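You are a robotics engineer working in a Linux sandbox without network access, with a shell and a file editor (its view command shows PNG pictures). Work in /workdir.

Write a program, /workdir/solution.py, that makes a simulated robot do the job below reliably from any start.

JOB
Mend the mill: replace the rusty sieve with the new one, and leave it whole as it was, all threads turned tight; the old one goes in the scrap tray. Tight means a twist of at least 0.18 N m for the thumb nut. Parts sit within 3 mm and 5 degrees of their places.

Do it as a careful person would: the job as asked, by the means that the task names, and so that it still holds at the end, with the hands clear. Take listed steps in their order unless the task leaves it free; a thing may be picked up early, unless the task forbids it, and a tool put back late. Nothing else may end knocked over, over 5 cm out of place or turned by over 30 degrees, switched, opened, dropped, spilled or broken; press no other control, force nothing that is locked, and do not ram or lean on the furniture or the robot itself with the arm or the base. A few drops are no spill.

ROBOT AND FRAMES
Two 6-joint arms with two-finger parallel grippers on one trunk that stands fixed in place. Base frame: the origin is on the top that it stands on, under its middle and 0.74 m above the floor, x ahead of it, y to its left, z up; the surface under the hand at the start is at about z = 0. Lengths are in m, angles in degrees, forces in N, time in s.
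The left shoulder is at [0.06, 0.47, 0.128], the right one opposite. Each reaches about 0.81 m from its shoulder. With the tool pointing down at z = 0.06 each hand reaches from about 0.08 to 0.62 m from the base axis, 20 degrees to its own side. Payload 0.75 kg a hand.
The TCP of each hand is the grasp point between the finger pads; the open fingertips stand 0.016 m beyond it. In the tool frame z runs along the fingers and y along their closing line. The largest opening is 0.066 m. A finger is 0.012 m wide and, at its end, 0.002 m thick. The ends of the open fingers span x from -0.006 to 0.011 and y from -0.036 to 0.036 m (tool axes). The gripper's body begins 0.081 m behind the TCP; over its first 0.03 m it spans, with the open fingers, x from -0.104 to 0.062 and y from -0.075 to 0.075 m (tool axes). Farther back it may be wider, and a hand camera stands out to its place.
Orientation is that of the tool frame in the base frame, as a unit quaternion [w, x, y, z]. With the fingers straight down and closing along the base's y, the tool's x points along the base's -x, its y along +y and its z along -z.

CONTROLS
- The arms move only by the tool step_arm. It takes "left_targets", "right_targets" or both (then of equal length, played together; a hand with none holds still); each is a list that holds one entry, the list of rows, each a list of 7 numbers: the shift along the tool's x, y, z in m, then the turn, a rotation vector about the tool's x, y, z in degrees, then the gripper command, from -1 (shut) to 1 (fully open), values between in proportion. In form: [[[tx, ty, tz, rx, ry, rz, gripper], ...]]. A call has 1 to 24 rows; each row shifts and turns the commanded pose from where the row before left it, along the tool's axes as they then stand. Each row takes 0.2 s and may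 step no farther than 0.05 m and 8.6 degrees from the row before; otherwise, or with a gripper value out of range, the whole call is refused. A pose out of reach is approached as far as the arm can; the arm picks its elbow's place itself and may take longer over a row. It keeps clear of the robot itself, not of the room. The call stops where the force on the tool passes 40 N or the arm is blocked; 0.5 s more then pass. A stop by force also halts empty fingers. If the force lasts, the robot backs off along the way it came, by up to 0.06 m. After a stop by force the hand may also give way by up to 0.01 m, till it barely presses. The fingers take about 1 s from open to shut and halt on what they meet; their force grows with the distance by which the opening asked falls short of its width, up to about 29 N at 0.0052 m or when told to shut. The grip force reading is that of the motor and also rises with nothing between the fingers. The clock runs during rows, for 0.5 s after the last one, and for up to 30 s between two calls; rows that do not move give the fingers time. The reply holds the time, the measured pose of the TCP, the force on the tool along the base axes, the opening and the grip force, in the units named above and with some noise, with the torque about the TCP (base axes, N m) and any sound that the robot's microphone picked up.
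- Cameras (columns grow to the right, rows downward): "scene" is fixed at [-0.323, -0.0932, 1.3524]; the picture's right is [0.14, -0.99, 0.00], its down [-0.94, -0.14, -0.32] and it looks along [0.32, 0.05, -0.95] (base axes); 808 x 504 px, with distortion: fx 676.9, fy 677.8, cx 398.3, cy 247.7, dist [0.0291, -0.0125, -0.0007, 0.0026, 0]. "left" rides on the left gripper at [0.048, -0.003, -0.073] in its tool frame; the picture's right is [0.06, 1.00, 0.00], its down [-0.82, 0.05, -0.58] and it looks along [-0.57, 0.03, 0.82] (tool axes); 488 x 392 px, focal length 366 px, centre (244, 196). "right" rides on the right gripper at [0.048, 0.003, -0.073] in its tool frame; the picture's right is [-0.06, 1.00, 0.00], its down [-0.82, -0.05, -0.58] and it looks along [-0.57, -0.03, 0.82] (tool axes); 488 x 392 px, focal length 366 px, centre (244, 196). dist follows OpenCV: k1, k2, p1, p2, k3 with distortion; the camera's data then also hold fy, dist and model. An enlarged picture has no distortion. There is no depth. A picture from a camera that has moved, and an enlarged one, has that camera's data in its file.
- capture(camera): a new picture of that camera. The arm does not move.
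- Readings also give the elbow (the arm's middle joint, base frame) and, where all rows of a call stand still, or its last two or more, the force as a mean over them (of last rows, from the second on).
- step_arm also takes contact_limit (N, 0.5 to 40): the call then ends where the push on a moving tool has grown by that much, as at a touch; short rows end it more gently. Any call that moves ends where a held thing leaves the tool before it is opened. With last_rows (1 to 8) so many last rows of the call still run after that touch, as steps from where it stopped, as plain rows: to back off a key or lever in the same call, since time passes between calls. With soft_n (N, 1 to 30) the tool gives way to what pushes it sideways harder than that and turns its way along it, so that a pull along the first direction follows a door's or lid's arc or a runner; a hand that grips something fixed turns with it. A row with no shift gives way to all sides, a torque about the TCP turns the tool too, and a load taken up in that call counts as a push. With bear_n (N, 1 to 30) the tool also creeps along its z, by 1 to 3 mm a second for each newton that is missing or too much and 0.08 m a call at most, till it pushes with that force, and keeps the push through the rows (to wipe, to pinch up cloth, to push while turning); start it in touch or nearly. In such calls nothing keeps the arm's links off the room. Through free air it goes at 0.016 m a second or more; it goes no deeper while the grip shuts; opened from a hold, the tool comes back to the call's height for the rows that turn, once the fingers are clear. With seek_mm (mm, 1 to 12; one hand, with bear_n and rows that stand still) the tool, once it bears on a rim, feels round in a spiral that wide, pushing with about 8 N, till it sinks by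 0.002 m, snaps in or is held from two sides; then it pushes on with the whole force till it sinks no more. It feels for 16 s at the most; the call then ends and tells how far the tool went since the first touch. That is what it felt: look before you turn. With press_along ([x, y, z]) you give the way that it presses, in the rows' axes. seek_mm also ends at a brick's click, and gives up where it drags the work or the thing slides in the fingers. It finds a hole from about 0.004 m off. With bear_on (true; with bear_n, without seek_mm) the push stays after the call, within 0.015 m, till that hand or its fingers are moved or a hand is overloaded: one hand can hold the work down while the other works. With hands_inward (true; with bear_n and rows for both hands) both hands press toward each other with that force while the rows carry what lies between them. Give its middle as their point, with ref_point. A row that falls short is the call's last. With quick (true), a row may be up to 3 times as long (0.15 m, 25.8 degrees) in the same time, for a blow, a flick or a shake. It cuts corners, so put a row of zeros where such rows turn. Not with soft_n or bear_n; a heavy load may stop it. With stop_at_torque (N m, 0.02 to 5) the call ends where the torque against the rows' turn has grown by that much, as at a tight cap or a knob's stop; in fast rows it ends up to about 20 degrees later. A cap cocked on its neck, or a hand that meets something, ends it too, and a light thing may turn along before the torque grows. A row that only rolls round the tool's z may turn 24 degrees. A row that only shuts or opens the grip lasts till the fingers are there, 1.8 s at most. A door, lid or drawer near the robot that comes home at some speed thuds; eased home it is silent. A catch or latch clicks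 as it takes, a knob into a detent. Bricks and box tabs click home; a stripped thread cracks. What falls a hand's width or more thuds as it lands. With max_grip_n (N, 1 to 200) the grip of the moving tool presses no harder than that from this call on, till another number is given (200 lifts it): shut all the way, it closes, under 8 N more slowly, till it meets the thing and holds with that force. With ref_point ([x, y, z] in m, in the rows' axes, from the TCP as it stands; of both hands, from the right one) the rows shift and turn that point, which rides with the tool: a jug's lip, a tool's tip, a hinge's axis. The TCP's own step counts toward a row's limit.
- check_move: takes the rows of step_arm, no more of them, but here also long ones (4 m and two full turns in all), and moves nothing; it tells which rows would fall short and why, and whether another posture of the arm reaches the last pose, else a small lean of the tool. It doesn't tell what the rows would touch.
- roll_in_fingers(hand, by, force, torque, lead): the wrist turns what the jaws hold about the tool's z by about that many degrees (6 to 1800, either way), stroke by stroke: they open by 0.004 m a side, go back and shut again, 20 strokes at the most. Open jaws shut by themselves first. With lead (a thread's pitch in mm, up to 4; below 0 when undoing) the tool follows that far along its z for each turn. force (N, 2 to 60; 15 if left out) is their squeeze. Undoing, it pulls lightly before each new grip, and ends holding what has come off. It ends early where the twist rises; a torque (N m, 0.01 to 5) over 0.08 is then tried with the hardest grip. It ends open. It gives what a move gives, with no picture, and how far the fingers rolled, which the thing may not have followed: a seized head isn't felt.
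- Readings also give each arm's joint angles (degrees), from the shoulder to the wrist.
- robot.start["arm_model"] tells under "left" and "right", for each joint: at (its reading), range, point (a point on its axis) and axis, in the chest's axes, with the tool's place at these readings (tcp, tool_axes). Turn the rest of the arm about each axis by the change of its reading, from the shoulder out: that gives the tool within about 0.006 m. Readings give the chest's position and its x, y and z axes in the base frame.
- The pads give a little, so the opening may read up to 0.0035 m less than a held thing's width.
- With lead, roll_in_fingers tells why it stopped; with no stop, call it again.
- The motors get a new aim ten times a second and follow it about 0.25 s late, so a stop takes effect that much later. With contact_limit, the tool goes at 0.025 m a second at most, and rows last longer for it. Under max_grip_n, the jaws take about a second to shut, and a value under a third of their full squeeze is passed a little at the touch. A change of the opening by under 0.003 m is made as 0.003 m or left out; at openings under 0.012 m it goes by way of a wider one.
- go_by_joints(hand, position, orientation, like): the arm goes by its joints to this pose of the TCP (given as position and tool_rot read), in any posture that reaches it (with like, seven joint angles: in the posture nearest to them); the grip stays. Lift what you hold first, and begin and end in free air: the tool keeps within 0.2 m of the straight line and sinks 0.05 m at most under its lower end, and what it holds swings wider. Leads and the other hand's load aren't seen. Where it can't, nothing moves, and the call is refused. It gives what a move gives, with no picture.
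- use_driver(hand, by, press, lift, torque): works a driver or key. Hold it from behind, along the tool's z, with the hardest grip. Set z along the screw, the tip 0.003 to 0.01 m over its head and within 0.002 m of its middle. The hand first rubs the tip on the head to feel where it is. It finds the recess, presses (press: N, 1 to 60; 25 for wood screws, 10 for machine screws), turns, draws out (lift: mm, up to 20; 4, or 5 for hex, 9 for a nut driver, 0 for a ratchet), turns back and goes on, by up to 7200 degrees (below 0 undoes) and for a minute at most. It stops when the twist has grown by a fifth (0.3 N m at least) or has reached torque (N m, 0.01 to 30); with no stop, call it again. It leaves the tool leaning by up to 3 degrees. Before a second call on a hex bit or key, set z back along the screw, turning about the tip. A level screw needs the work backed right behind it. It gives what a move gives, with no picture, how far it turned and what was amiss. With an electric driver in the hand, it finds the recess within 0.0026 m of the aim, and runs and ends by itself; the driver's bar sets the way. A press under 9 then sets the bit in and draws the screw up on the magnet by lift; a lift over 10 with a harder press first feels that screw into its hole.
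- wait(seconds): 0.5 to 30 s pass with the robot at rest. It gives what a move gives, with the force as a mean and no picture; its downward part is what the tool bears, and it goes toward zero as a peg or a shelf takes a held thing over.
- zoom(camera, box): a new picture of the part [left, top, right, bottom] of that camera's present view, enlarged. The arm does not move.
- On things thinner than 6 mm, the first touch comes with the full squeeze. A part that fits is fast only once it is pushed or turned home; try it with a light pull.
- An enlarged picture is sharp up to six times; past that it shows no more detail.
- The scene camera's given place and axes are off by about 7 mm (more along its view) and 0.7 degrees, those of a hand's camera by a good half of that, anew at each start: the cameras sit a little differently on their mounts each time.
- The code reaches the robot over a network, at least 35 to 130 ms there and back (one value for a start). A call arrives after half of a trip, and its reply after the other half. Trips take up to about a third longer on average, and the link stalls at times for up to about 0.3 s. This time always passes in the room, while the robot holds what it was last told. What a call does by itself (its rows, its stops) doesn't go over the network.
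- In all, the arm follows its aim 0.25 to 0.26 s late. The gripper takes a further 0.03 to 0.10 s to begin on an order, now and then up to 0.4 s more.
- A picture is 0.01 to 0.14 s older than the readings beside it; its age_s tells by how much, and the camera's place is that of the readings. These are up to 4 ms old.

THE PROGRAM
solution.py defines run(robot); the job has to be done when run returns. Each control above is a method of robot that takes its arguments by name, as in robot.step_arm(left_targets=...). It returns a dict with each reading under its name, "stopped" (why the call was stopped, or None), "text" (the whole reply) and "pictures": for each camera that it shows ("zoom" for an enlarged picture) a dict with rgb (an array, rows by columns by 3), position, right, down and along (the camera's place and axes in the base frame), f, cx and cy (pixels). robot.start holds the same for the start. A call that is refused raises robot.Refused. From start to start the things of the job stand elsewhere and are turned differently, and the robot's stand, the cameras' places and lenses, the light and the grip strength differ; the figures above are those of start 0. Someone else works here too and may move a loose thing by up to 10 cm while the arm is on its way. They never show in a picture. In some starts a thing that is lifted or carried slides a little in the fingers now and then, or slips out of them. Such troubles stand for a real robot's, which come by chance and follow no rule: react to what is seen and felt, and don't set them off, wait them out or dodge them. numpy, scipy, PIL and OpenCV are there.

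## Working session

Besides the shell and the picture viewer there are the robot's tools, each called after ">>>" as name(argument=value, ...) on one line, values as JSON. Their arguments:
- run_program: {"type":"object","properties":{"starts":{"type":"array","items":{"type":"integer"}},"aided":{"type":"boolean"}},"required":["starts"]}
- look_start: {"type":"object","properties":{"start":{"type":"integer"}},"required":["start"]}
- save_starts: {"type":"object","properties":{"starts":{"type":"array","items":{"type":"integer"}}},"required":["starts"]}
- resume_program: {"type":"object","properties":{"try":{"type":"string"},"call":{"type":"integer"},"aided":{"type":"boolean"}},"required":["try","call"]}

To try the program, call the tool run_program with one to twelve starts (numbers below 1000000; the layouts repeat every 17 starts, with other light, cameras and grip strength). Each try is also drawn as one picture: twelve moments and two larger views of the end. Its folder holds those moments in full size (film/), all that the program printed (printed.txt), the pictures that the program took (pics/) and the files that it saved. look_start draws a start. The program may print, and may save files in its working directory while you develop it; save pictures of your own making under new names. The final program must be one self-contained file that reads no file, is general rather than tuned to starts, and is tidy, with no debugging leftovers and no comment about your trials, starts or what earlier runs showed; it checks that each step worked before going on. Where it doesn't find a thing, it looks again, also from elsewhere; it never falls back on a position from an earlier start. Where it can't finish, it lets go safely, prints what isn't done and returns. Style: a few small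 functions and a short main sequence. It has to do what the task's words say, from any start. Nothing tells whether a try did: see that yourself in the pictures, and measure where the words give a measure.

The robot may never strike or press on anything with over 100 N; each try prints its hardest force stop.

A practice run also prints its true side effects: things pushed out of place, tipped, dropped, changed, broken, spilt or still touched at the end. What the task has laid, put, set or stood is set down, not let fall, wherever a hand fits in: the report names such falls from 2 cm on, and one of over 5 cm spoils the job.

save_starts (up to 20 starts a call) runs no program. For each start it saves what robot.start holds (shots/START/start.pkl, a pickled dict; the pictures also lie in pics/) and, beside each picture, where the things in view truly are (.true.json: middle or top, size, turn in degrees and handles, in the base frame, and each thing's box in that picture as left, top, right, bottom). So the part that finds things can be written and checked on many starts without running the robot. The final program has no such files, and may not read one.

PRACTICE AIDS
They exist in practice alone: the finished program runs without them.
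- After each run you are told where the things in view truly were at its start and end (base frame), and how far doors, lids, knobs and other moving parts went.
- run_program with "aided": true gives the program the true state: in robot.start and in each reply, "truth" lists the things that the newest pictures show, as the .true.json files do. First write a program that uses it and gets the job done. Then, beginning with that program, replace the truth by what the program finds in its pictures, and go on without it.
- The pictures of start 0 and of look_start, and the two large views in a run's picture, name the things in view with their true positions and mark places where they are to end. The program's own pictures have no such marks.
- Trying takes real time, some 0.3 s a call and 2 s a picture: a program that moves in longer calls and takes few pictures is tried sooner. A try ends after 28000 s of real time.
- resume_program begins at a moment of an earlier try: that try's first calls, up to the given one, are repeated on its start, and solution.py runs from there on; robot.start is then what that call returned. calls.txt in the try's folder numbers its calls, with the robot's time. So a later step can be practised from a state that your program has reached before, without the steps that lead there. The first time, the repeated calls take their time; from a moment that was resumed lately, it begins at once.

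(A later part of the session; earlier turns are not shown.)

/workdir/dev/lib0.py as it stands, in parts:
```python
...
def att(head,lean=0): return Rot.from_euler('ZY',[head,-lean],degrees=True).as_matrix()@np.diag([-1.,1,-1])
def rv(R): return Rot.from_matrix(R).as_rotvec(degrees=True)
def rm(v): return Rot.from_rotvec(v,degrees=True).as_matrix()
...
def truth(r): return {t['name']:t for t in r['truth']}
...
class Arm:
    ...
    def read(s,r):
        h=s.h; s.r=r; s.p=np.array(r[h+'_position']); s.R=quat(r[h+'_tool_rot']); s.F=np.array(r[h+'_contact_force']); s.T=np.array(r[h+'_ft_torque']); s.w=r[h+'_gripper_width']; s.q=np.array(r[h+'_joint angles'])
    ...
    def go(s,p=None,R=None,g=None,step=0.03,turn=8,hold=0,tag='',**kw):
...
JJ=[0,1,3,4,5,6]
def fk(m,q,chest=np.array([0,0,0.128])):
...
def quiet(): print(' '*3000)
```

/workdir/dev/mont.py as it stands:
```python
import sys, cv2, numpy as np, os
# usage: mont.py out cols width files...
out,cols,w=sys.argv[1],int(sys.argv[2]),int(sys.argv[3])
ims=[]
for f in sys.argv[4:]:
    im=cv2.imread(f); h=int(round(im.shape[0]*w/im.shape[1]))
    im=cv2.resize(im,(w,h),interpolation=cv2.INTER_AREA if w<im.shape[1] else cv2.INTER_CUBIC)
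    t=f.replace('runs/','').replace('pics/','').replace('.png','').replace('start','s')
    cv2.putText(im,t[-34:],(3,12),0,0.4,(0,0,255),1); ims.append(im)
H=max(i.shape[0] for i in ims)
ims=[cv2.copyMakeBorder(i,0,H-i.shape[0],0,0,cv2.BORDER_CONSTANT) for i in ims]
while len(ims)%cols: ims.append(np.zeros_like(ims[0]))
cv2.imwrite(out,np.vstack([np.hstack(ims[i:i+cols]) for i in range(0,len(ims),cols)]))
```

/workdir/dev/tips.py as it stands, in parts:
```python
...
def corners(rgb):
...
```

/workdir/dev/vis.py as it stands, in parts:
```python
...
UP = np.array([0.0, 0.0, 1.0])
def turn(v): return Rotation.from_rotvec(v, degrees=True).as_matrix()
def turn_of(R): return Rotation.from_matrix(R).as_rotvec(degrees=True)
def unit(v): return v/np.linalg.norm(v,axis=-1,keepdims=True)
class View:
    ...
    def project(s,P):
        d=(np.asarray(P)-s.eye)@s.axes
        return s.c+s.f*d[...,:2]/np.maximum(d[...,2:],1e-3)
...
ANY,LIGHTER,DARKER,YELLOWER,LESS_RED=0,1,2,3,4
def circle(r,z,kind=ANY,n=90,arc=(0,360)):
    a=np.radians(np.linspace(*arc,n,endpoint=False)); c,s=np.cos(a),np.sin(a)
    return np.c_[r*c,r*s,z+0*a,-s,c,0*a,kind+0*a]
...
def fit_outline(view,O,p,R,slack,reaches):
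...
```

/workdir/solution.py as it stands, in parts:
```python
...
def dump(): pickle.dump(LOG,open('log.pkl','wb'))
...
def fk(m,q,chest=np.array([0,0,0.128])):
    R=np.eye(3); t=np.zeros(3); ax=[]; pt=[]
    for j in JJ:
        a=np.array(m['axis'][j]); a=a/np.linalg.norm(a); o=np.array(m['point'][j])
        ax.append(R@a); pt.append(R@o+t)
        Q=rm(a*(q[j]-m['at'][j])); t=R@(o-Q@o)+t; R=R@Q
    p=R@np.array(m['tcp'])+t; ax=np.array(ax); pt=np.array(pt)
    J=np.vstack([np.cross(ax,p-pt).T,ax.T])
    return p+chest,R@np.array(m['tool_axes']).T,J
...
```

```bash
cd /workdir; grep -h ^V runs/006*/printed.txt
```

```text
V fast12 3.0 before [1.5 1.9 3.9] std [0.69 0.5  2.22 0.29 0.06 0.11 1.15 4.05 2.96] mean [ 0.1  0.3 -5.9  1.1 -0.4  0.   0.5 -2.3 -2.2] [0.11 0.28 0.13 0.07 0.08 0.1 ]
V fast23 5.2 before [1.7 2.5 3.7] std [0.72 0.88 1.84 0.23 0.07 0.1  2.01 6.33 3.01] mean [ 0.6  0.2 -5.   1.  -0.4  0.   1.  -2.8 -1.2] [0.11 0.22 0.22 0.03 0.13 0.14]
V slow 5.0 before [1.7 1.7 3.2] std [0.86 0.9  1.11 0.19 0.07 0.15 0.96 3.84 2.33] mean [ 0.8 -0.  -2.3  0.7 -0.4  0.1  0.5 -0.4  0.1] [0.15 0.22 0.23 0.06 0.1  0.25]
V fast23b 5.2 before [2.2 2.2 3.1] std [0.7  0.39 1.01 0.1  0.05 0.07 0.59 1.46 0.9 ] mean [ 1.3  0.3 -4.2  1.  -0.4  0.1  0.9 -2.6 -0.7] [0.1  0.13 0.17 0.04 0.12 0.1 ]
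V fast12b 2.9 before [1.4 2.7 5.4] std [0.5  1.08 0.99 0.12 0.08 0.11 1.51 6.29 3.28] mean [ 1.6  0.  -4.7  1.1 -0.4  0.1  0.7 -2.  -0.8] [0.12 0.16 0.32 0.09 0.12 0.13]
V slowb 5.0 before [1.5 2.4 4.6] std [0.86 0.69 1.19 0.15 0.03 0.13 0.62 3.34 2.1 ] mean [ 1.2 -0.2 -3.8  0.9 -0.4  0.2 -0.5 -1.  -1.6] [0.12 0.15 0.17 0.06 0.13 0.19]
V fast12 3.0 before [1.1 2.4 4.3] std [0.42 0.38 2.92 0.34 0.13 0.12 3.26 8.11 3.76] mean [-0.   0.3 -3.4  0.8  0.1  0.  -1.5  4.1 -4.5] [0.06 0.34 0.21 0.03 0.15 0.14]
V fast23 5.2 before [1.7 1.7 5.3] std [0.36 0.89 3.33 0.33 0.14 0.12 2.46 6.26 2.66] mean [ 0.7  0.9 -2.2  0.5 -0.  -0.   2.  -4.4  0.9] [0.03 0.31 0.22 0.05 0.2  0.13]
V slow 5.1 before [2.1 2.1 5.8] std [0.54 0.77 0.96 0.1  0.09 0.11 3.07 9.13 4.18] mean [ 0.6  0.8 -2.5  0.4 -0.1 -0.1  2.6 -6.3  2.1] [0.1  0.15 0.16 0.08 0.05 0.08]
V fast23b 5.3 before [1.4 2.3 4.7] std [0.53 0.47 1.81 0.22 0.09 0.06 1.74 4.23 2.37] mean [ 0.6  2.  -3.7  0.6 -0.  -0.1 -1.   2.5 -3.7] [0.07 0.27 0.11 0.04 0.09 0.11]
V fast12b 3.0 before [1.  2.4 5.4] std [0.56 0.97 2.61 0.2  0.06 0.09 2.59 7.13 3.78] mean [ 1.   1.9 -4.4  0.8 -0.1 -0.1  3.2 -8.6  1.6] [0.07 0.16 0.54 0.02 0.32 0.14]
V slowb 5.0 before [1.4 2.1 4.7] std [0.41 0.38 2.21 0.18 0.09 0.08 3.06 6.83 3.85] mean [ 0.3  2.4 -2.5  0.5 -0.1 -0.  -0.5  0.3 -2.1] [0.04 0.23 0.38 0.05 0.31 0.1 ]
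```

```bash
cd /workdir; cat dev/lib0.py - > solution.py <<'E'
def path(a,poses):
    rows=[]
    for p,R in poses:
        rows.append([*map(float,a.cR.T@(p-a.cp)),*map(float,rv(a.cR.T@R)),float(a.g)]); a.cp,a.cR=p,R
    a.read(a.robot.step_arm(**{a.h+'_targets':[rows]}))
def run(robot):
    s=robot.start; T=truth(s)
    a=Arm(robot,'left'); Arm(robot,'right').go([0.28,-0.47,0.22],att(20))
    c=np.array(T['rusty sieve']['centre']); c[2]=0.18; R=att(-100)
    a.go(c+[0,0,0.03],R); a.go(c,R)
    J=fk(s['arm_model'][a.h],a.q)[2]
    d=np.array([0.4,1,-0.7,0.4,-0.5,0.5]); out=[]
    ks=list(np.arange(0,2.01,.2))+[2]*8+list(np.arange(2,-2.01,-.2))+[-2]*8+[-1,0,1,2,2,2,1.2,1.2,1.2,1.2,2,2,2.1,2.2,2.3,2.4,0.9,0.8,0.7,0.6,0.5,0.4,0.3,0.2]
    for k in ks:
        x=J@np.radians(d*k); path(a,[(c+x[:3],rm(np.degrees(x[3:]))@R)])
        out.append(np.r_[d*k,np.degrees(np.linalg.solve(J,np.r_[a.p-c,np.radians(rv(a.R@R.T))])),a.q[JJ],a.F,a.T,J.T@np.r_[a.F,a.T]])
    np.save('tri.npy',out)
    quiet()
E
cat > dev/plot.py <<'E'
import numpy as np, cv2
def plot(series,w=480,h=220,title=''):
    im=np.full((h,w,3),255,np.uint8); lo=min(np.min(s) for s in series); hi=max(np.max(s) for s in series)
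    for s,col in zip(series,[(0,0,0),(0,0,255),(255,0,0),(0,160,0),(200,0,200)]):
        P=np.c_[np.linspace(5,w-5,len(s)),h-5-(np.array(s)-lo)/(hi-lo+1e-9)*(h-25)].astype(int); cv2.polylines(im,[P],False,col,1,cv2.LINE_AA)
    cv2.putText(im,f'{title} {lo:.2f}..{hi:.2f}',(5,12),0,0.45,(0,0,0)); return im
E
```

```text
(no output)
```

>>> run_program(starts=[16,12], aided=true)

```text
start 16: the program ran to its end; ended at 68 s after 75 calls; force stops 0; side effects: none; picture: runs/007_start16/film.png
truly, at the start (base frame, m): food mill bowl middle [0.21, 0.06, 0.046], turned -77.0 degrees; new sieve middle [0.072, -0.261, 0.012], turned -103.0 degrees; paddle crank middle [0.219, -0.002, 0.088], turned -97.0 degrees; thumb nut middle [0.222, 0.012, 0.091], turned -77.0 degrees; rusty sieve middle [0.222, 0.012, 0.048], turned -77.0 degrees; scrap top [0.283, -0.248, 0.004], turned -77.0 degrees; scrap tray middle [0.283, -0.248, 0.011], turned -77.0 degrees; food mill leaflet middle [0.49, 0.147, 0.133], turned -93.0 degrees
truly, at the end (base frame, m): food mill bowl middle [0.21, 0.06, 0.046], turned -77.0 degrees; new sieve middle [0.072, -0.261, 0.012], turned -103.0 degrees; paddle crank middle [0.219, -0.002, 0.088], turned -97.0 degrees; thumb nut middle [0.222, 0.012, 0.091], turned -77.0 degrees; rusty sieve middle [0.222, 0.012, 0.048], turned -77.0 degrees; scrap top [0.283, -0.248, 0.004], turned -77.0 degrees; scrap tray middle [0.283, -0.248, 0.011], turned -77.0 degrees; food mill leaflet middle [0.49, 0.147, 0.133], turned -93.0 degrees

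start 12: the program ran to its end; ended at 61 s after 75 calls; force stops 0; side effects: none; picture: runs/007_start12/film.png
truly, at the start (base frame, m): food mill bowl middle [0.159, 0.111, 0.046], turned -90.0 degrees; new sieve middle [0.116, -0.245, 0.012], turned -119.0 degrees; paddle crank middle [0.153, 0.049, 0.088], turned -110.0 degrees; thumb nut middle [0.16, 0.062, 0.091], turned -90.0 degrees; rusty sieve middle [0.16, 0.062, 0.048], turned -90.0 degrees; scrap top [0.326, -0.193, 0.004], turned -96.0 degrees; food mill leaflet middle [0.453, 0.179, 0.133], turned -87.0 degrees; scrap tray middle [0.326, -0.193, 0.011], turned -96.0 degrees; canning jar middle [0.54, 0.47, 0.059], turned -76.0 degrees
truly, at the end (base frame, m): food mill bowl middle [0.159, 0.111, 0.046], turned -90.0 degrees; new sieve middle [0.116, -0.245, 0.012], turned -119.0 degrees; paddle crank middle [0.153, 0.049, 0.088], turned -110.0 degrees; thumb nut middle [0.16, 0.062, 0.091], turned -90.0 degrees; rusty sieve middle [0.16, 0.062, 0.048], turned -90.0 degrees; scrap top [0.326, -0.193, 0.004], turned -96.0 degrees; food mill leaflet middle [0.453, 0.179, 0.133], turned -87.0 degrees; scrap tray middle [0.326, -0.193, 0.011], turned -96.0 degrees
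```

```bash
cd /workdir; python3 - <<'E'
import sys; sys.path.insert(0,'dev')
from plot import *
A=np.load('runs/007_start16/tri.npy');B=np.load('runs/007_start12/tri.npy')
ims=[plot([A[:,j],A[:,12+j]-A[:,12+j].mean()+A[:,j].mean(),B[:,12+j]-B[:,12+j].mean()+A[:,j].mean()],title=f'j{j+1}') for j in range(6)]+[plot([A[:,24+j],B[:,24+j]],title=f'tau{j+1}') for j in (1,2,4)]
cv2.imwrite('dev/m.png',np.vstack([np.hstack(ims[i:i+3]) for i in (0,3,6)]))
E
```

```text
(no output)
```

View /workdir/dev/m.png

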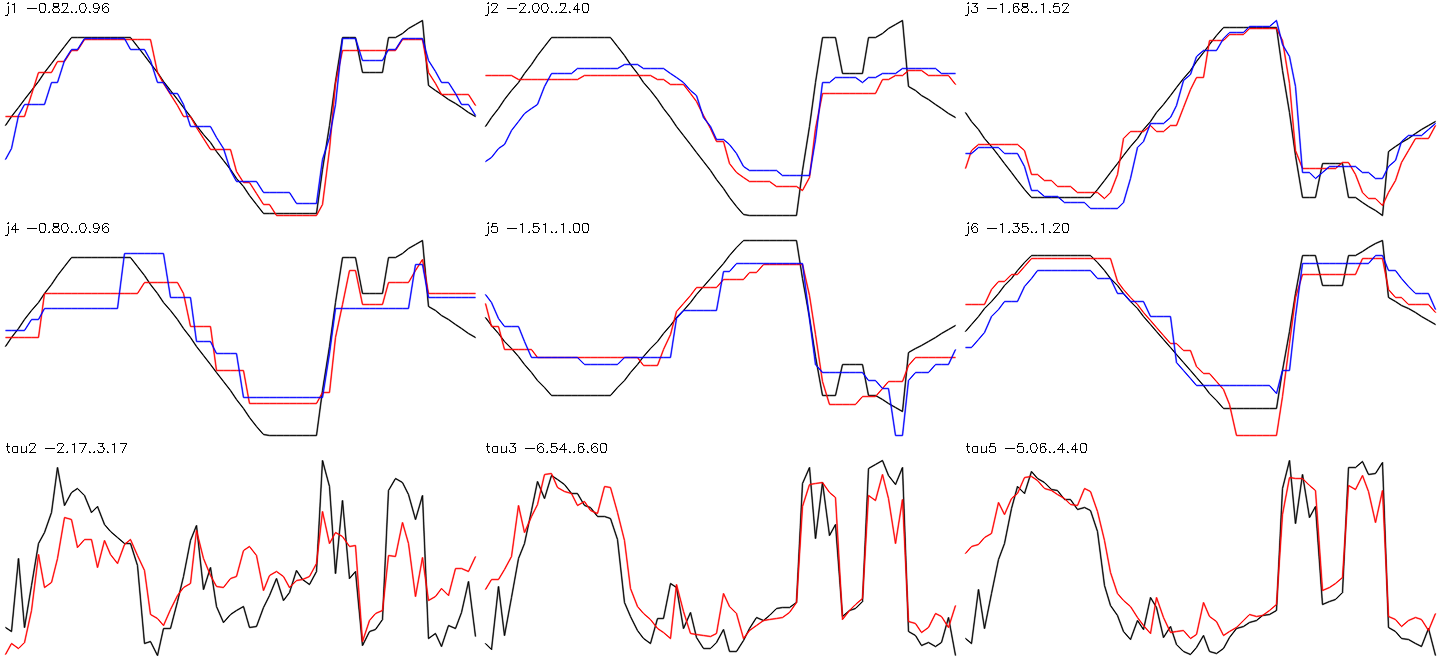

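```bash
cd /workdir; cat > dev/tips2.py <<'E'
import sys; sys.path.insert(0,'dev')
from tips import *
D=[]
for k,s in enumerate((0,16,12)):
    E=[e for e in pickle.load(open(f'runs/005_start{s}/log.pkl','rb')) if e['h']=='left' and e['tag']=='tips']
    for e in E[:3]+E[4:]: D.append((k,e['w']*1e3,corners(e['pic']['rgb'])))
A=np.array([[0.0595,0.99823,-0.0],[-0.8168,0.0487,-0.57485],[-0.5738,0.0342,0.81827]]).T
def res(x):
    o=[]
    for k,w,C in D:
        c=x[7+6*k:13+6*k]; R=rm(c[3:])@A; eye=np.array([47.6,-3,-73.2])+c[:3]
        pr=lambda P:(lambda d:366.5*d[:2]/d[2]+[244,196])(R.T@(P-eye))
        for j,sg in enumerate((-1,1)):
            a=np.array([8.7,sg*(w/2),16]); b=np.array([x[0],sg*(w/2+x[6]),x[1]])
            o+=list(pr(a)-C[j,0])+list(pr(b)-C[j,1])
            for P,Q,u in ((a,a+[x[2],sg*x[3],-20],C[j,2]),(b,b+[x[4],sg*x[5],-20],C[j,3])):
                d=pr(Q)-pr(P); e=u-pr(P); o.append((d[0]*e[1]-d[1]*e[0])/np.linalg.norm(d))
    return np.r_[o,x[7:].reshape(3,6)[:,3:].ravel()/2]
r=least_squares(res,np.r_[-1.8,16,2,10,-2,0,0,np.zeros(18)]); np.set_printoptions(precision=2); print(r.x[:7],'\n',r.x[7:].reshape(3,6),r.fun.std())
for s in (0,16):
  for h in ('left','right'):
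    print(h,np.array([e['R'].T@(e['pic']['position']-e['p']) for e in pickle.load(open(f'runs/005_start{s}/log.pkl','rb')) if e['h']==h])[:12,2]*1e3)
E
python3 dev/tips2.py
```

```text
[-1.81 16.01  3.43 10.44 -7.05  1.92 -0.04] 
 [[ 2.12 -1.64 -4.47 -0.12 -0.09 -0.31]
 [ 0.67  1.34 -4.44 -0.01 -0.13 -0.34]
 [-1.98 -3.03  3.09 -0.04  0.22 -0.35]] 0.2652923322425409
left [-74.02 -74.   -74.12 -74.02 -74.12 -74.17 -73.81 -73.78 -74.29 -74.24 -73.92 -73.84]
right [-73.3  -73.11 -73.12 -73.12 -73.1  -73.13 -72.6  -72.99 -72.93 -73.05 -73.21 -72.67]
left [-73.99 -74.05 -74.05 -74.15 -74.05 -74.   -73.41 -73.95 -73.76 -74.07 -74.22 -74.35]
right [-73.1  -73.1  -73.1  -73.2  -73.19 -73.33 -72.91 -73.25 -73.19 -73.24 -73.08 -73.09]
```

```bash
cd /workdir; cat > dev/arm.py <<'E'
JOINTS=[0,1,3,4,5,6]
PLAY=np.radians([0.08,0.7,0.4,0.1,0.25,0.2])
def attitude(heading,lean=0.0): return Rotation.from_euler('ZY',[heading,-lean],degrees=True).as_matrix()@np.diag([-1.,1,-1])
def bearing(v): return np.degrees(np.arctan2(v[1],v[0]))
def toward(a): return np.array([np.cos(np.radians(a)),np.sin(np.radians(a)),0])
def line(a,b,kind=ANY,n=12):
    a,b=np.array(a,float),np.array(b,float); t=(np.arange(n)[:,None]+.5)/n
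    return np.c_[a+(b-a)*t,np.tile(unit(b-a),(n,1)),np.full(n,kind)]
def finger_corners(width,side):
    return np.array([[0.0121,0.0104,-0.004],[0.0087,0,0.016],[-0.0018,0,0.016],[-0.0089,0.0019,-0.004]])*[1,side,1]+[0,side*width/2,0]
class Arm:
    def __init__(s,robot,name):
        s.robot,s.name=robot,name; s.model=robot.start['arm_model'][name]
        s.shoulder=np.array(s.model['point'][1])+robot.start['chest position']
        s.grip=1.0; s.strain=np.zeros(6); s.tilt=np.zeros(3); s.note(robot.start)
        v=View(robot.start['pictures'][name]); s.cam_axes=s.R.T@v.axes; s.cam_given=s.R.T@(v.eye-s.p); s.cam_true=s.cam_given
    def note(s,r):
        s.reply=r; g=lambda k:np.array(r[s.name+'_'+k])
        s.p,s.R=g('position'),Rotation.from_quat(g('tool_rot')[[1,2,3,0]]).as_matrix()
        s.width,s.force,s.torque,s.joints=float(g('gripper_width')),g('contact_force'),g('ft_torque'),g('joint angles')
        return r
    def jacobian(s):
        m=s.model; R,t=np.eye(3),np.zeros(3); axes,points=[],[]
        for j in JOINTS:
            a,o=np.array(m['axis'][j]),np.array(m['point'][j]); axes.append(R@a); points.append(R@o+t)
            Q=turn(a*(s.joints[j]-m['at'][j])); t,R=R@(o-Q@o)+t,R@Q
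        return np.vstack([np.cross(axes,R@m['tcp']+t-np.array(points)).T,np.transpose(axes)])
    def shift(s,dp,dr=(0,0,0),step=0.03,turn_step=8,rest=0,**kw):
        dp=np.array(dp,float); v=s.R.T@dr; n=int(max(1,np.ceil(np.linalg.norm(dp)/step),np.ceil(np.linalg.norm(v)/turn_step)))
        rows=[[*((s.R@turn(v*i/n)).T@dp/n).tolist(),*(v/n).tolist(),s.grip] for i in range(n)]+[[0]*6+[s.grip]]*rest
        p,R=s.p+dp,turn(dr)@s.R
        for i in range(0,len(rows),24):
            r=s.note(s.robot.step_arm(**{s.name+'_targets':[rows[i:i+24]]},**kw))
            if r['stopped']: s.strain*=0; return r['stopped']
        s.strain=np.clip(s.strain+np.linalg.solve(s.jacobian(),s.error(p,R)),-PLAY,PLAY)
    def error(s,p,R): return np.r_[p-s.p,np.radians(turn_of(R@s.R.T))]
    def move(s,p,R=None,**kw):
        R=s.R if R is None else R
        e=s.error(p,R); J=s.jacobian(); dq=np.linalg.solve(J,e)
        e=e+J@np.where(abs(dq)>0.003,np.sign(dq)*PLAY-s.strain,0)
        return s.shift(e[:3],np.degrees(e[3:]),**kw)
    def settle(s,p,tol=0.0006,ztol=0.0015,tries=10):
        last=np.zeros(3); H=[]
        for i in range(tries):
            e=p-s.p; H.append(np.round(e*1e3,1).tolist())
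            if np.hypot(*e[:2])<tol and abs(e[2])<ztol: break
            J=s.jacobian()[:,:3]; dq=np.linalg.solve(J[:3],e)
            act=abs(dq)*np.linalg.norm(J[:3],axis=0)>np.array([tol,ztol,tol*1.4])*0.6
            stuck=(dq*last>0)&(abs(dq)>0.7*abs(last)); last=dq*act
            c=act*(dq*0.8+np.sign(dq)*PLAY[:3]*(1+0.25*stuck)-s.strain[:3])
            x=J@c; s.shift(x[:3],np.degrees(x[3:]))
        print('  settle',len(H),H)
    def jaws(s,width,**kw):
        s.grip=float(np.clip(width/0.033-1,-1,1)); return s.shift((0,0,0),**kw)
    def level(s,p): return turn(turn(UP*bearing(p-s.shoulder))@s.tilt)
    def learn_level(s,p,R): s.tilt=turn(-UP*bearing(p-s.shoulder))@np.degrees(np.cross(UP,R[:,2]))
    def look(s,tag=''):
        r=s.robot.capture(camera=s.name); v=View(r['pictures'][s.name])
        s.R=Rotation.from_matrix(v.axes@s.cam_axes.T).as_matrix(); s.p=v.eye-s.R@s.cam_given; v.eye=s.p+s.R@s.cam_true
        LOG.append(dict(tag=tag,h=s.name,pic=r['pictures'][s.name],eye=v.eye,p=s.p,R=s.R,w=s.width,q=s.joints,truth=r.get('truth'),tilt=s.tilt))
        mask_fingers(v,s.p,s.R,s.width)
        return v
    def calibrate(s):
        v=s.look('tips'); v.open[:]=1; O=[]
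        for side in (-1,1):
            C=finger_corners(s.width,side); O+=[line(C[i]+(C[i+1]-C[i])*.1,C[i]+(C[i+1]-C[i])*.9,LIGHTER if side>0 else DARKER,20) for i in range(3)]
        p,R,q,_=fit_outline(v,np.vstack(O),s.p,s.R,[.004]*3+[.2,.2,.4],(30,20,10,5,3,2))
        s.cam_true=s.cam_true-s.R.T@(p+(R-s.R)@[.003,0,.016]-s.p); print('cal',s.name,(s.cam_true-s.cam_given)*1e3,q)
    def show(s,tag=''):
        r=s.reply; extra=[l for l in r['text'].split('\n') if not l.startswith(('left','right','chest','time_s'))]
        print(f"{r['time_s']:.1f} {s.name} {tag} p",np.round(s.p*1e3,1),'F',s.force,'T',s.torque,'w',s.width,r[s.name+'_grasp_force'],'j7',s.joints[6],extra or '')
def mask_fingers(v,p,R,width):
    for side in (-1,1):
        U,A,B,L=v.project(p+finger_corners(width,side)@R.T); U=A+(U-A)*4; L=B+(L-B)*4
        cv2.fillPoly(v.open,[np.int32([U,A,B,L,[U[0],L[1]]])],0)
    v.open=cv2.erode(v.open,np.ones((7,7)))
LOG=[]
import pickle
np.set_printoptions(precision=2,suppress=True,linewidth=200)
def done():
    pickle.dump(LOG,open('log.pkl','wb')); print(' '*3000)
def truth(r): return {t['name']:t for t in r['truth']}
def tshow(*names):
    T=truth(LOG[-1])
    for n in names:
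        if n in T: t=T[n]; print('   true',n,t['centre'],t['yaw'],t['tilt'],t['foot_top_z'])
E
cat > dev/parts.py <<'E'
RIM_Z=0.0875
MILL_COARSE=circle(0.0962,RIM_Z,YELLOWER,120)
MILL_FINE=np.vstack([circle(0.0962,RIM_Z,ANY,120),circle(0.0904,RIM_Z+.0002,ANY,120),circle(0.0588,RIM_Z-0.0479,DARKER,90)])
def find_mill(a,p):
    v=a.look('mill'); R=a.level(p)
    p,R,q0,_=fit_outline(v,MILL_COARSE,p,R,[.01]*3+[3,3,0],(40,25,12,6,3))
    p,R,q,vis=fit_outline(v,MILL_FINE,p,R,[.01]*3+[3,3,0],(3,2,2))
    LOG[-1]['mill']=(p,R)
    print('mill',(p+R@[0,0,.09])*1e3,turn_of(R),round(q0,2),round(q,2),round(vis,2)); a.learn_level(p,R)
    return p,R
E
cat dev/vis.py dev/arm.py dev/parts.py - > solution.py <<'E'
def run(robot):
    try: main(robot)
    finally: done()
def main(robot):
    T=truth(robot.start); A=[Arm(robot,h) for h in ('left','right')]
    for a in A:
        a.move(np.array([0.28,a.shoulder[1],0.22]),attitude(-40*np.sign(a.shoulder[1]))); a.calibrate()
    p=np.array(T['rusty sieve']['centre'])*[1,1,0]; head=T['paddle crank']['yaw']
    a=min(A,key=lambda a:np.linalg.norm(a.shoulder-p))
    a.move(p-0.07*toward(head)+0.2*UP,attitude(head)); p,R=find_mill(a,p)
    a.move(p+R@(-0.02*toward(head)+0.15*UP),R@attitude(head)); p,R=find_mill(a,p)
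    a.jaws(0.05)
    for z in (0.125,0.10):
        t=p+R@(z*UP-0.001*-toward(head)); a.move(t,R@attitude(head),step=0.01); a.settle(t); find_mill(a,p)
    a.jaws(0); a.show('shut'); a.look('nut'); tshow('thumb nut','food mill bowl')
    for i in range(8):
        r=a.note(robot.roll_in_fingers(hand=a.name,by=-360,force=25,lead=-2)); a.show('roll'); a.look('nut'); tshow('thumb nut','food mill bowl','paddle crank')
        if a.width<0.033: break
    a.grip=-1 if a.width<0.033 else 0.3
    a.shift(0.04*UP,step=0.01); a.show('lift'); a.look('nut'); tshow('thumb nut','food mill bowl','paddle crank')
E
```

```text
(no output)
```

>>> run_program(starts=[16,12], aided=true)

```text
start 16: the program ran to its end; ended at 86 s after 40 calls; force stops 0; side effects: none; picture: runs/008_start16/film.png
truly, at the start (base frame, m): food mill bowl middle [0.21, 0.06, 0.046], turned -77.0 degrees; new sieve middle [0.072, -0.261, 0.012], turned -103.0 degrees; paddle crank middle [0.219, -0.002, 0.088], turned -97.0 degrees; thumb nut middle [0.222, 0.012, 0.091], turned -77.0 degrees; rusty sieve middle [0.222, 0.012, 0.048], turned -77.0 degrees; scrap top [0.283, -0.248, 0.004], turned -77.0 degrees; scrap tray middle [0.283, -0.248, 0.011], turned -77.0 degrees; food mill leaflet middle [0.49, 0.147, 0.133], turned -93.0 degrees
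truly, at the end (base frame, m): food mill bowl middle [0.209, 0.06, 0.046], turned -76.0 degrees; new sieve middle [0.072, -0.261, 0.012], turned -103.0 degrees; paddle crank middle [0.219, -0.001, 0.088], turned -96.0 degrees; thumb nut middle [0.222, 0.013, 0.092], turned 104.0 degrees; rusty sieve middle [0.222, 0.013, 0.048], turned -76.0 degrees; scrap top [0.283, -0.248, 0.004], turned -77.0 degrees; food mill leaflet middle [0.49, 0.147, 0.133], turned -93.0 degrees; scrap tray middle [0.283, -0.248, 0.011], turned -77.0 degrees

start 12: the program ran to its end; ended at 109 s after 25 calls; force stops 0; side effects: fm crank is still touched; picture: runs/008_start12/film.png
truly, at the start (base frame, m): food mill bowl middle [0.159, 0.111, 0.046], turned -90.0 degrees; new sieve middle [0.116, -0.245, 0.012], turned -119.0 degrees; paddle crank middle [0.153, 0.049, 0.088], turned -110.0 degrees; thumb nut middle [0.16, 0.062, 0.091], turned -90.0 degrees; rusty sieve middle [0.16, 0.062, 0.048], turned -90.0 degrees; scrap top [0.326, -0.193, 0.004], turned -96.0 degrees; food mill leaflet middle [0.453, 0.179, 0.133], turned -87.0 degrees; scrap tray middle [0.326, -0.193, 0.011], turned -96.0 degrees; canning jar middle [0.54, 0.47, 0.059], turned -76.0 degrees
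truly, at the end (base frame, m): food mill bowl middle [0.159, 0.113, 0.052], turned -94.0 degrees; new sieve middle [0.116, -0.245, 0.012], turned -119.0 degrees; paddle crank middle [0.153, 0.06, 0.107], turned -102.0 degrees; brass collar middle [0.158, 0.07, 0.093], turned -82.0 degrees; thumb nut middle [0.157, 0.074, 0.108], turned 89.0 degrees; rusty sieve middle [0.157, 0.065, 0.065], turned -94.0 degrees; scrap top [0.326, -0.193, 0.004], turned -96.0 degrees; food mill leaflet middle [0.453, 0.179, 0.133], turned -87.0 degrees; scrap tray middle [0.326, -0.193, 0.011], turned -96.0 degrees
```

```bash
cd /workdir; cat runs/008*/printed.txt | sed 's/  */ /g'
```

```text
cal left [-2.44 -2.71 4.43] 1.0
cal right [ 0.12 6.21 -1.5 ] 1.0
mill [157.9 52.93 87.36] [-1.14 -0.52 0. ] 0.8 0.88 0.81
mill [157.54 53. 86.12] [-0.95 -0.4 0. ] 0.85 0.84 0.5
 settle 4 [[0.6, 3.7, 2.2], [0.6, 4.6, 2.5], [0.9, 0.8, 5.7], [-0.1, -0.1, -0.2]]
mill [157.29 54.77 85.99] [-1.37 -0.39 0. ] 0.83 0.77 0.28
 settle 2 [[-1.1, 1.7, -7.6], [-0.1, -0.4, 0.2]]
mill [157.19 55.11 85.73] [-1.33 -0.34 0. ] 0.78 0.64 0.27
18.1 left shut p [156.3 53. 94.9] F [0.1 0.7 7.2] T [ 0.06 0.08 -0.03] w 0.0288 32.1 j7 -32.7 
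 true thumb nut [0.16, 0.062, 0.091] -90.0 0 [0.082, 0.101]
 true food mill bowl [0.159, 0.111, 0.046] -90.0 0 [0.0, 0.091]
80.6 left roll p [158.5 54.4 77.6] F [ 3.8 -8.5 2.8] T [0.36 0.19 0.01] w 0.0659 0.1 j7 175.4 ['fingers rolled: -182.0', 'strokes: 4']
 true thumb nut [0.16, 0.062, 0.092] 93.0 0 [0.083, 0.102]
 true food mill bowl [0.159, 0.111, 0.046] -90.0 0 [0.0, 0.091]
 true paddle crank [0.154, 0.049, 0.088] -107.0 0 [0.04, 0.136]
107.7 left roll p [158.7 53.8 77.4] F [ 1.4 -4. 0.6] T [ 0.17 -0.06 -0.06] w 0.0295 24.8 j7 174.2 ['fingers rolled: -3.0', 'strokes: 3', 'stopped: the arm has no room for the strokes']
 true thumb nut [0.16, 0.062, 0.092] 93.0 0 [0.083, 0.102]
 true food mill bowl [0.159, 0.111, 0.046] -90.0 0 [0.0, 0.091]
 true paddle crank [0.156, 0.049, 0.088] -97.0 1 [0.039, 0.138]
109.1 left lift p [156.8 58.3 95.2] F [ 0.3 -0.6 -18.4] T [-0.42 -0.2 -0.06] w 0.0293 31.4 j7 174.2 
 true thumb nut [0.157, 0.074, 0.108] 89.0 12 [0.095, 0.12]
 true food mill bowl [0.159, 0.113, 0.052] -94.0 12 [-0.023, 0.127]
 true paddle crank [0.153, 0.06, 0.107] -102.0 12 [0.045, 0.169]
 
cal left [ 0.98 1.38 -3.53] 1.0
cal right [ 0.62 -2.73 -0.2 ] 0.9916666666666667
mill [211.01 12.86 89.29] [-0.94 3.02 0.01] 0.88 0.84 0.82
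mill [215.82 13.6 88.01] [-1.11 2.94 -0. ] 0.7 0.76 0.49
 settle 10 [[-0.5, 2.8, 7.8], [-0.3, 4.5, 8.0], [1.3, 1.7, 10.7], [1.4, 0.3, -0.4], [1.0, -0.7, -0.4], [-0.1, -1.0, -0.7], [-0.1, -0.9, -0.9], [-0.5, -0.5, -1.5], [-0.6, 0.2, -2.2], [-0.5, -0.1, -0.3]]
mill [216.91 14.1 87.84] [-1.4 2.37 -0.01] 0.46 0.76 0.29
 settle 10 [[-1.6, 1.0, -2.8], [0.1, 0.4, 2.6], [0.4, -0.5, 4.4], [0.9, -0.8, 4.3], [1.1, -0.9, 3.1], [0.9, -0.0, 0.8], [0.7, 0.4, -1.0], [0.0, 0.3, -2.2], [-0.8, 1.2, -2.4], [-0.2, 0.3, -1.8]]
mill [218.58 14.68 87.57] [-1.43 2.6 0. ] 0.43 0.7 0.28
33.0 left shut p [219.1 14.8 98.8] F [ 5.5 -8.8 5.7] T [ 0.3 0.21 -0.06] w 0.0286 31.3 j7 -28.0 
 true thumb nut [0.222, 0.013, 0.091] -76.0 0 [0.082, 0.101]
 true food mill bowl [0.209, 0.06, 0.046] -76.0 0 [0.0, 0.091]
79.8 left roll p [219.6 13.8 126.4] F [-2.1 3.4 -2.6] T [-0.32 -0.05 0.05] w 0.066 0.0 j7 159.1 ['stopped: the force on the tool changed by as much as was asked; the commanded pose is now the measured one', 'fingers rolled: -181.0', 'strokes: 3']
 true thumb nut [0.222, 0.013, 0.092] 104.0 0 [0.083, 0.102]
 true food mill bowl [0.209, 0.06, 0.046] -76.0 0 [0.0, 0.091]
 true paddle crank [0.219, -0.001, 0.088] -96.0 1 [0.038, 0.137]
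83.7 left roll p [219.4 15.1 128.7] F [-4.5 9.3 -4. ] T [-0.26 -0.02 0.05] w 0.0 21.4 j7 159.0 ['fingers rolled: 0.0', 'strokes: 0', 'stopped: the jaws are shut, and hold nothing']
 true thumb nut [0.222, 0.013, 0.092] 104.0 0 [0.083, 0.102]
 true food mill bowl [0.209, 0.06, 0.046] -76.0 0 [0.0, 0.091]
 true paddle crank [0.219, -0.001, 0.088] -96.0 1 [0.038, 0.137]
85.5 left lift p [219.4 14.9 163. ] F [-4.6 12.2 -8.1] T [-0.32 -0.05 -0.02] w 0.0 21.2 j7 159.3 
 true thumb nut [0.222, 0.013, 0.092] 104.0 0 [0.083, 0.102]
 true food mill bowl [0.209, 0.06, 0.046] -76.0 0 [0.0, 0.091]
 true paddle crank [0.219, -0.001, 0.088] -96.0 1 [0.038, 0.137]
 
```

View /workdir/runs/008_start16/film.png

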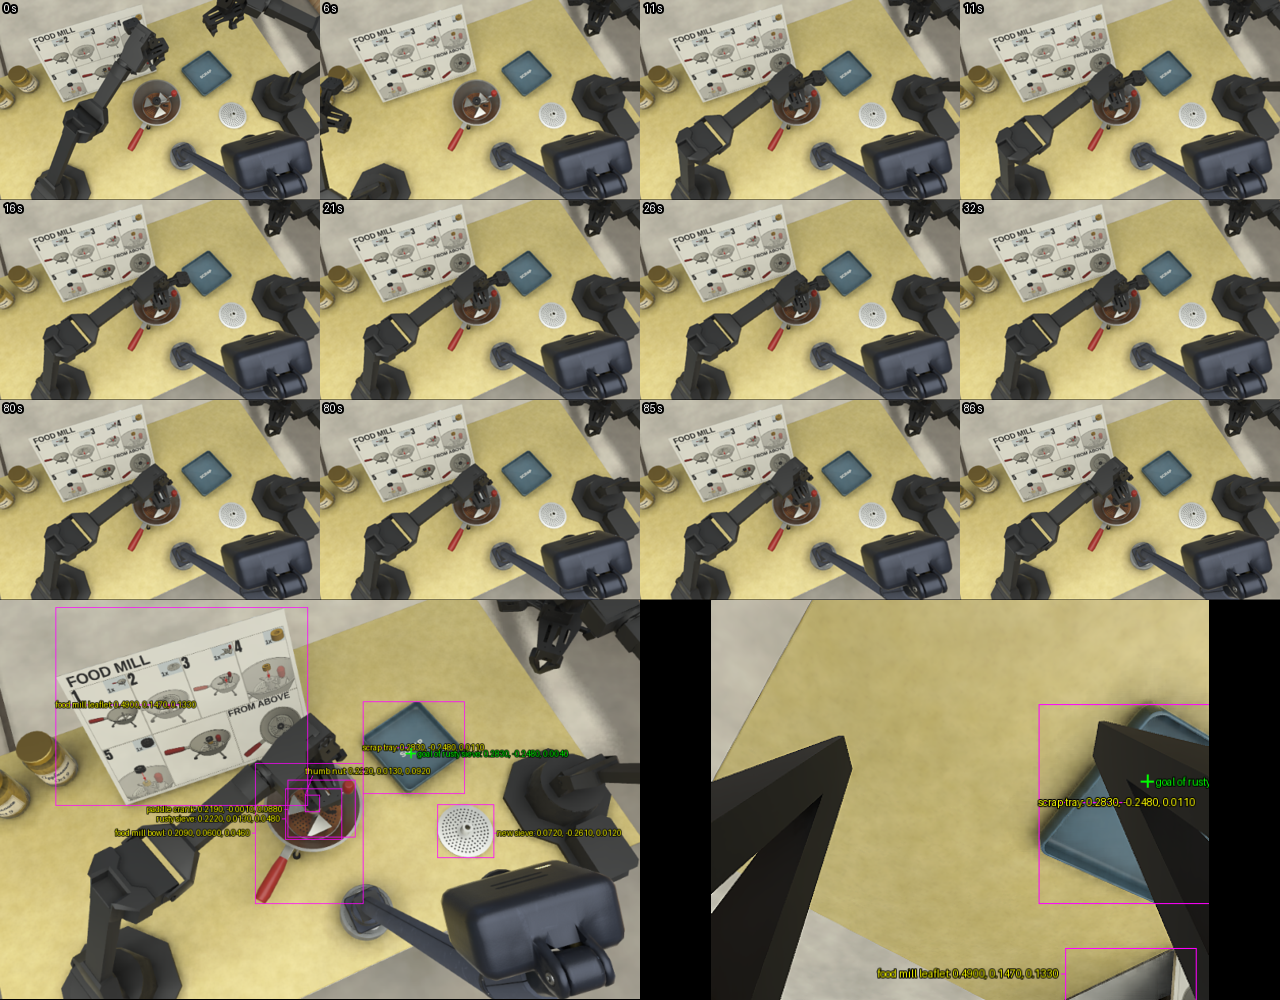

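```bash
cd /workdir; python3 dev/mont.py dev/m.png 3 488 $(ls runs/008_start16/pics/*left.png | sed -n '5p;6p;7p') $(ls runs/008_start12/pics/*left.png | sed -n '6p;7p;8p')
```

```text
(no output)
```

View /workdir/dev/m.png

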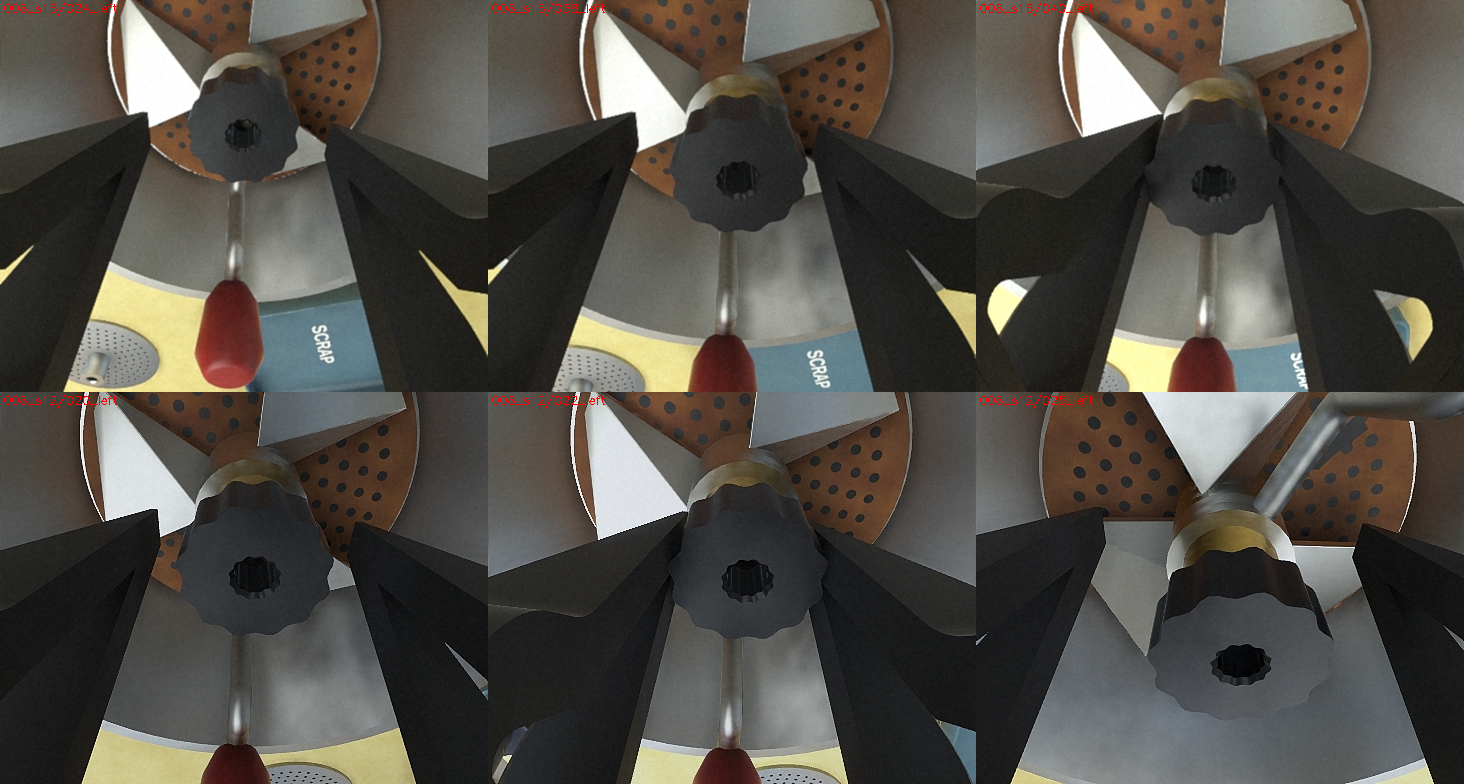

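```bash
cd /workdir; python3 - <<'E'
s=open('dev/arm.py').read()
s=s.replace("s.tilt=np.zeros(3); s.note","s.offsets=np.zeros(6); s.note")
s=s.replace("""        s.p,s.R=g('position'),Rotation.from_quat(g('tool_rot')[[1,2,3,0]]).as_matrix()
""","")
s=s.replace("""g('joint angles')
        return r
""","""g('joint angles')
        s.place(g('position'),Rotation.from_quat(g('tool_rot')[[1,2,3,0]]).as_matrix())
        return r
    def place(s,p,R):
        s.read_p,s.read_R=p,R; x=s.jacobian()@s.offsets; s.p,s.R=p+x[:3],turn(np.degrees(x[3:]))@R
""")
s=s.replace("v=s.R.T@dr;","v=s.read_R.T@dr;").replace("((s.R@turn(v*i/n))","((s.read_R@turn(v*i/n))")
a=s.index("    def level("); b=s.index("    def look(")
s=s[:a]+s[b:]
s=s.replace("s.R=Rotation.from_matrix(v.axes@s.cam_axes.T).as_matrix(); s.p=v.eye-s.R@s.cam_given; v.eye=s.p+s.R@s.cam_true","R=Rotation.from_matrix(v.axes@s.cam_axes.T).as_matrix(); s.place(v.eye-R@s.cam_given,R); v.eye,v.axes=s.p+s.R@s.cam_true,s.R@s.cam_axes")
s=s.replace("tilt=s.tilt","axes=v.axes")
open('dev/arm.py','w').write(s)
s=open('dev/parts.py').read()
s=s.replace("R=a.level(p)","R=np.eye(3)").replace("; a.learn_level(p,R)","")
s+='''
def survey(a,p,poses):
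    A,b=[np.c_[np.diag(1/np.radians([1,1,1.5,2.5,2.5,2.5])),np.zeros((6,3))],np.eye(9)[8:]/0.002],[np.zeros(7)]
    for d,R in poses:
        a.move(p+d,R); p,M=find_mill(a,p); J=a.jacobian(); c=p+M@[0,0,0.07]
        Jp=J[:3]+np.cross(J[3:].T,c-a.p).T; tilt=np.cross(M[:,2],UP)[:2]
        A+=[np.c_[Jp,-np.eye(3)]/0.0006,np.c_[J[3:5],np.zeros((2,3))]/0.003]; b+=[(Jp@a.offsets-c+0.07*UP)/0.0006,(J[3:5]@a.offsets+tilt)/0.003]
        x=np.linalg.lstsq(np.vstack(A+[np.c_[J[:3],np.zeros((3,3))]/0.008]),np.concatenate(b+[np.zeros(3)]),rcond=None)[0]
        a.offsets=x[:6]; p=x[6:]; a.place(a.read_p,a.read_R)
    print('offsets',np.degrees(x[:6]),p*1e3,'res',np.std(np.vstack(A)@x-np.concatenate(b)).round(2))
    return p
def start(robot):
    T=truth(robot.start); A=[Arm(robot,h) for h in ('left','right')]
    for a in A:
        a.move(np.array([0.28,a.shoulder[1],0.22]),attitude(-40*np.sign(a.shoulder[1]))); a.calibrate()
    return T,A
def run(robot):
    try: main(robot)
    finally: done()
'''
open('dev/parts.py','w').write(s)
E
cat dev/vis.py dev/arm.py dev/parts.py - > solution.py <<'E'
def main(robot):
    T,A=start(robot)
    p=np.array(T['rusty sieve']['centre'])*[1,1,0]
    a=min(A,key=lambda a:np.linalg.norm(a.shoulder-p)); h=bearing(p-a.shoulder)
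    p=survey(a,p,[(-b*toward(k)+z*UP,attitude(k,l)) for k,l,b,z in ((h,0,0.08,0.21),(h,15,0.12,0.18),(0,0,0.04,0.19),(-h*0.7,0,0.03,0.17),(-75,0,0.02,0.16))])
    a.jaws(0.044)
    t=p+0.125*UP; a.move(t,attitude(-75),step=0.01); p,R=find_mill(a,p); c=p+R@[0,0,.09]
    for i in range(16):
        t=c+(0.011+i*0.0005)*UP
        if i==0: a.move(t,attitude(-75),step=0.01)
        a.settle(t,tol=0.001,ztol=0.003)
        a.jaws(0); a.show('shut')
        a.shift((0,0,0),a.read_R[:,2]*-150,turn_step=15); a.show('rolled')
        a.jaws(0.044); a.shift((0,0,0),a.read_R[:,2]*150,turn_step=22)
        p,R=find_mill(a,p); c=p+R@[0,0,.09]; tshow('thumb nut')
        if truth(LOG[-1])['thumb nut']['tilt']>10: break
    tshow('thumb nut','food mill bowl','paddle crank')
E
```

```text
(no output)
```

>>> run_program(starts=[16,12], aided=true)

```text
start 16: the program ran to its end; ended at 193 s after 160 calls; force stops 0; side effects: none; picture: runs/009_start16/film.png
truly, at the start (base frame, m): food mill bowl middle [0.21, 0.06, 0.046], turned -77.0 degrees; new sieve middle [0.072, -0.261, 0.012], turned -103.0 degrees; paddle crank middle [0.219, -0.002, 0.088], turned -97.0 degrees; thumb nut middle [0.222, 0.012, 0.091], turned -77.0 degrees; rusty sieve middle [0.222, 0.012, 0.048], turned -77.0 degrees; scrap top [0.283, -0.248, 0.004], turned -77.0 degrees; scrap tray middle [0.283, -0.248, 0.011], turned -77.0 degrees; food mill leaflet middle [0.49, 0.147, 0.133], turned -93.0 degrees
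truly, at the end (base frame, m): food mill bowl middle [0.183, 0.038, 0.046], turned -31.0 degrees; new sieve middle [0.072, -0.261, 0.012], turned -103.0 degrees; paddle crank middle [0.233, 0.001, 0.088], turned -51.0 degrees; brass collar middle [0.226, 0.013, 0.076], turned -31.0 degrees; thumb nut middle [0.225, 0.013, 0.099], turned 160.0 degrees; rusty sieve middle [0.226, 0.014, 0.048], turned -31.0 degrees; scrap top [0.283, -0.248, 0.004], turned -77.0 degrees; scrap tray middle [0.283, -0.248, 0.011], turned -77.0 degrees; food mill leaflet middle [0.49, 0.147, 0.133], turned -93.0 degrees

start 12: the program ran to its end; ended at 143 s after 115 calls; force stops 0; side effects: none; picture: runs/009_start12/film.png
truly, at the start (base frame, m): food mill bowl middle [0.159, 0.111, 0.046], turned -90.0 degrees; new sieve middle [0.116, -0.245, 0.012], turned -119.0 degrees; paddle crank middle [0.153, 0.049, 0.088], turned -110.0 degrees; thumb nut middle [0.16, 0.062, 0.091], turned -90.0 degrees; rusty sieve middle [0.16, 0.062, 0.048], turned -90.0 degrees; scrap top [0.326, -0.193, 0.004], turned -96.0 degrees; food mill leaflet middle [0.453, 0.179, 0.133], turned -87.0 degrees; scrap tray middle [0.326, -0.193, 0.011], turned -96.0 degrees; canning jar middle [0.54, 0.47, 0.059], turned -76.0 degrees
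truly, at the end (base frame, m): food mill bowl middle [0.159, 0.103, 0.046], turned -90.0 degrees; new sieve middle [0.116, -0.245, 0.012], turned -119.0 degrees; paddle crank middle [0.153, 0.04, 0.088], turned -110.0 degrees; brass collar middle [0.159, 0.053, 0.076], turned -90.0 degrees; thumb nut middle [0.159, 0.053, 0.099], turned 123.0 degrees; rusty sieve middle [0.16, 0.053, 0.048], turned -90.0 degrees; scrap top [0.326, -0.193, 0.004], turned -96.0 degrees; food mill leaflet middle [0.453, 0.179, 0.133], turned -87.0 degrees; scrap tray middle [0.326, -0.193, 0.011], turned -96.0 degrees
```

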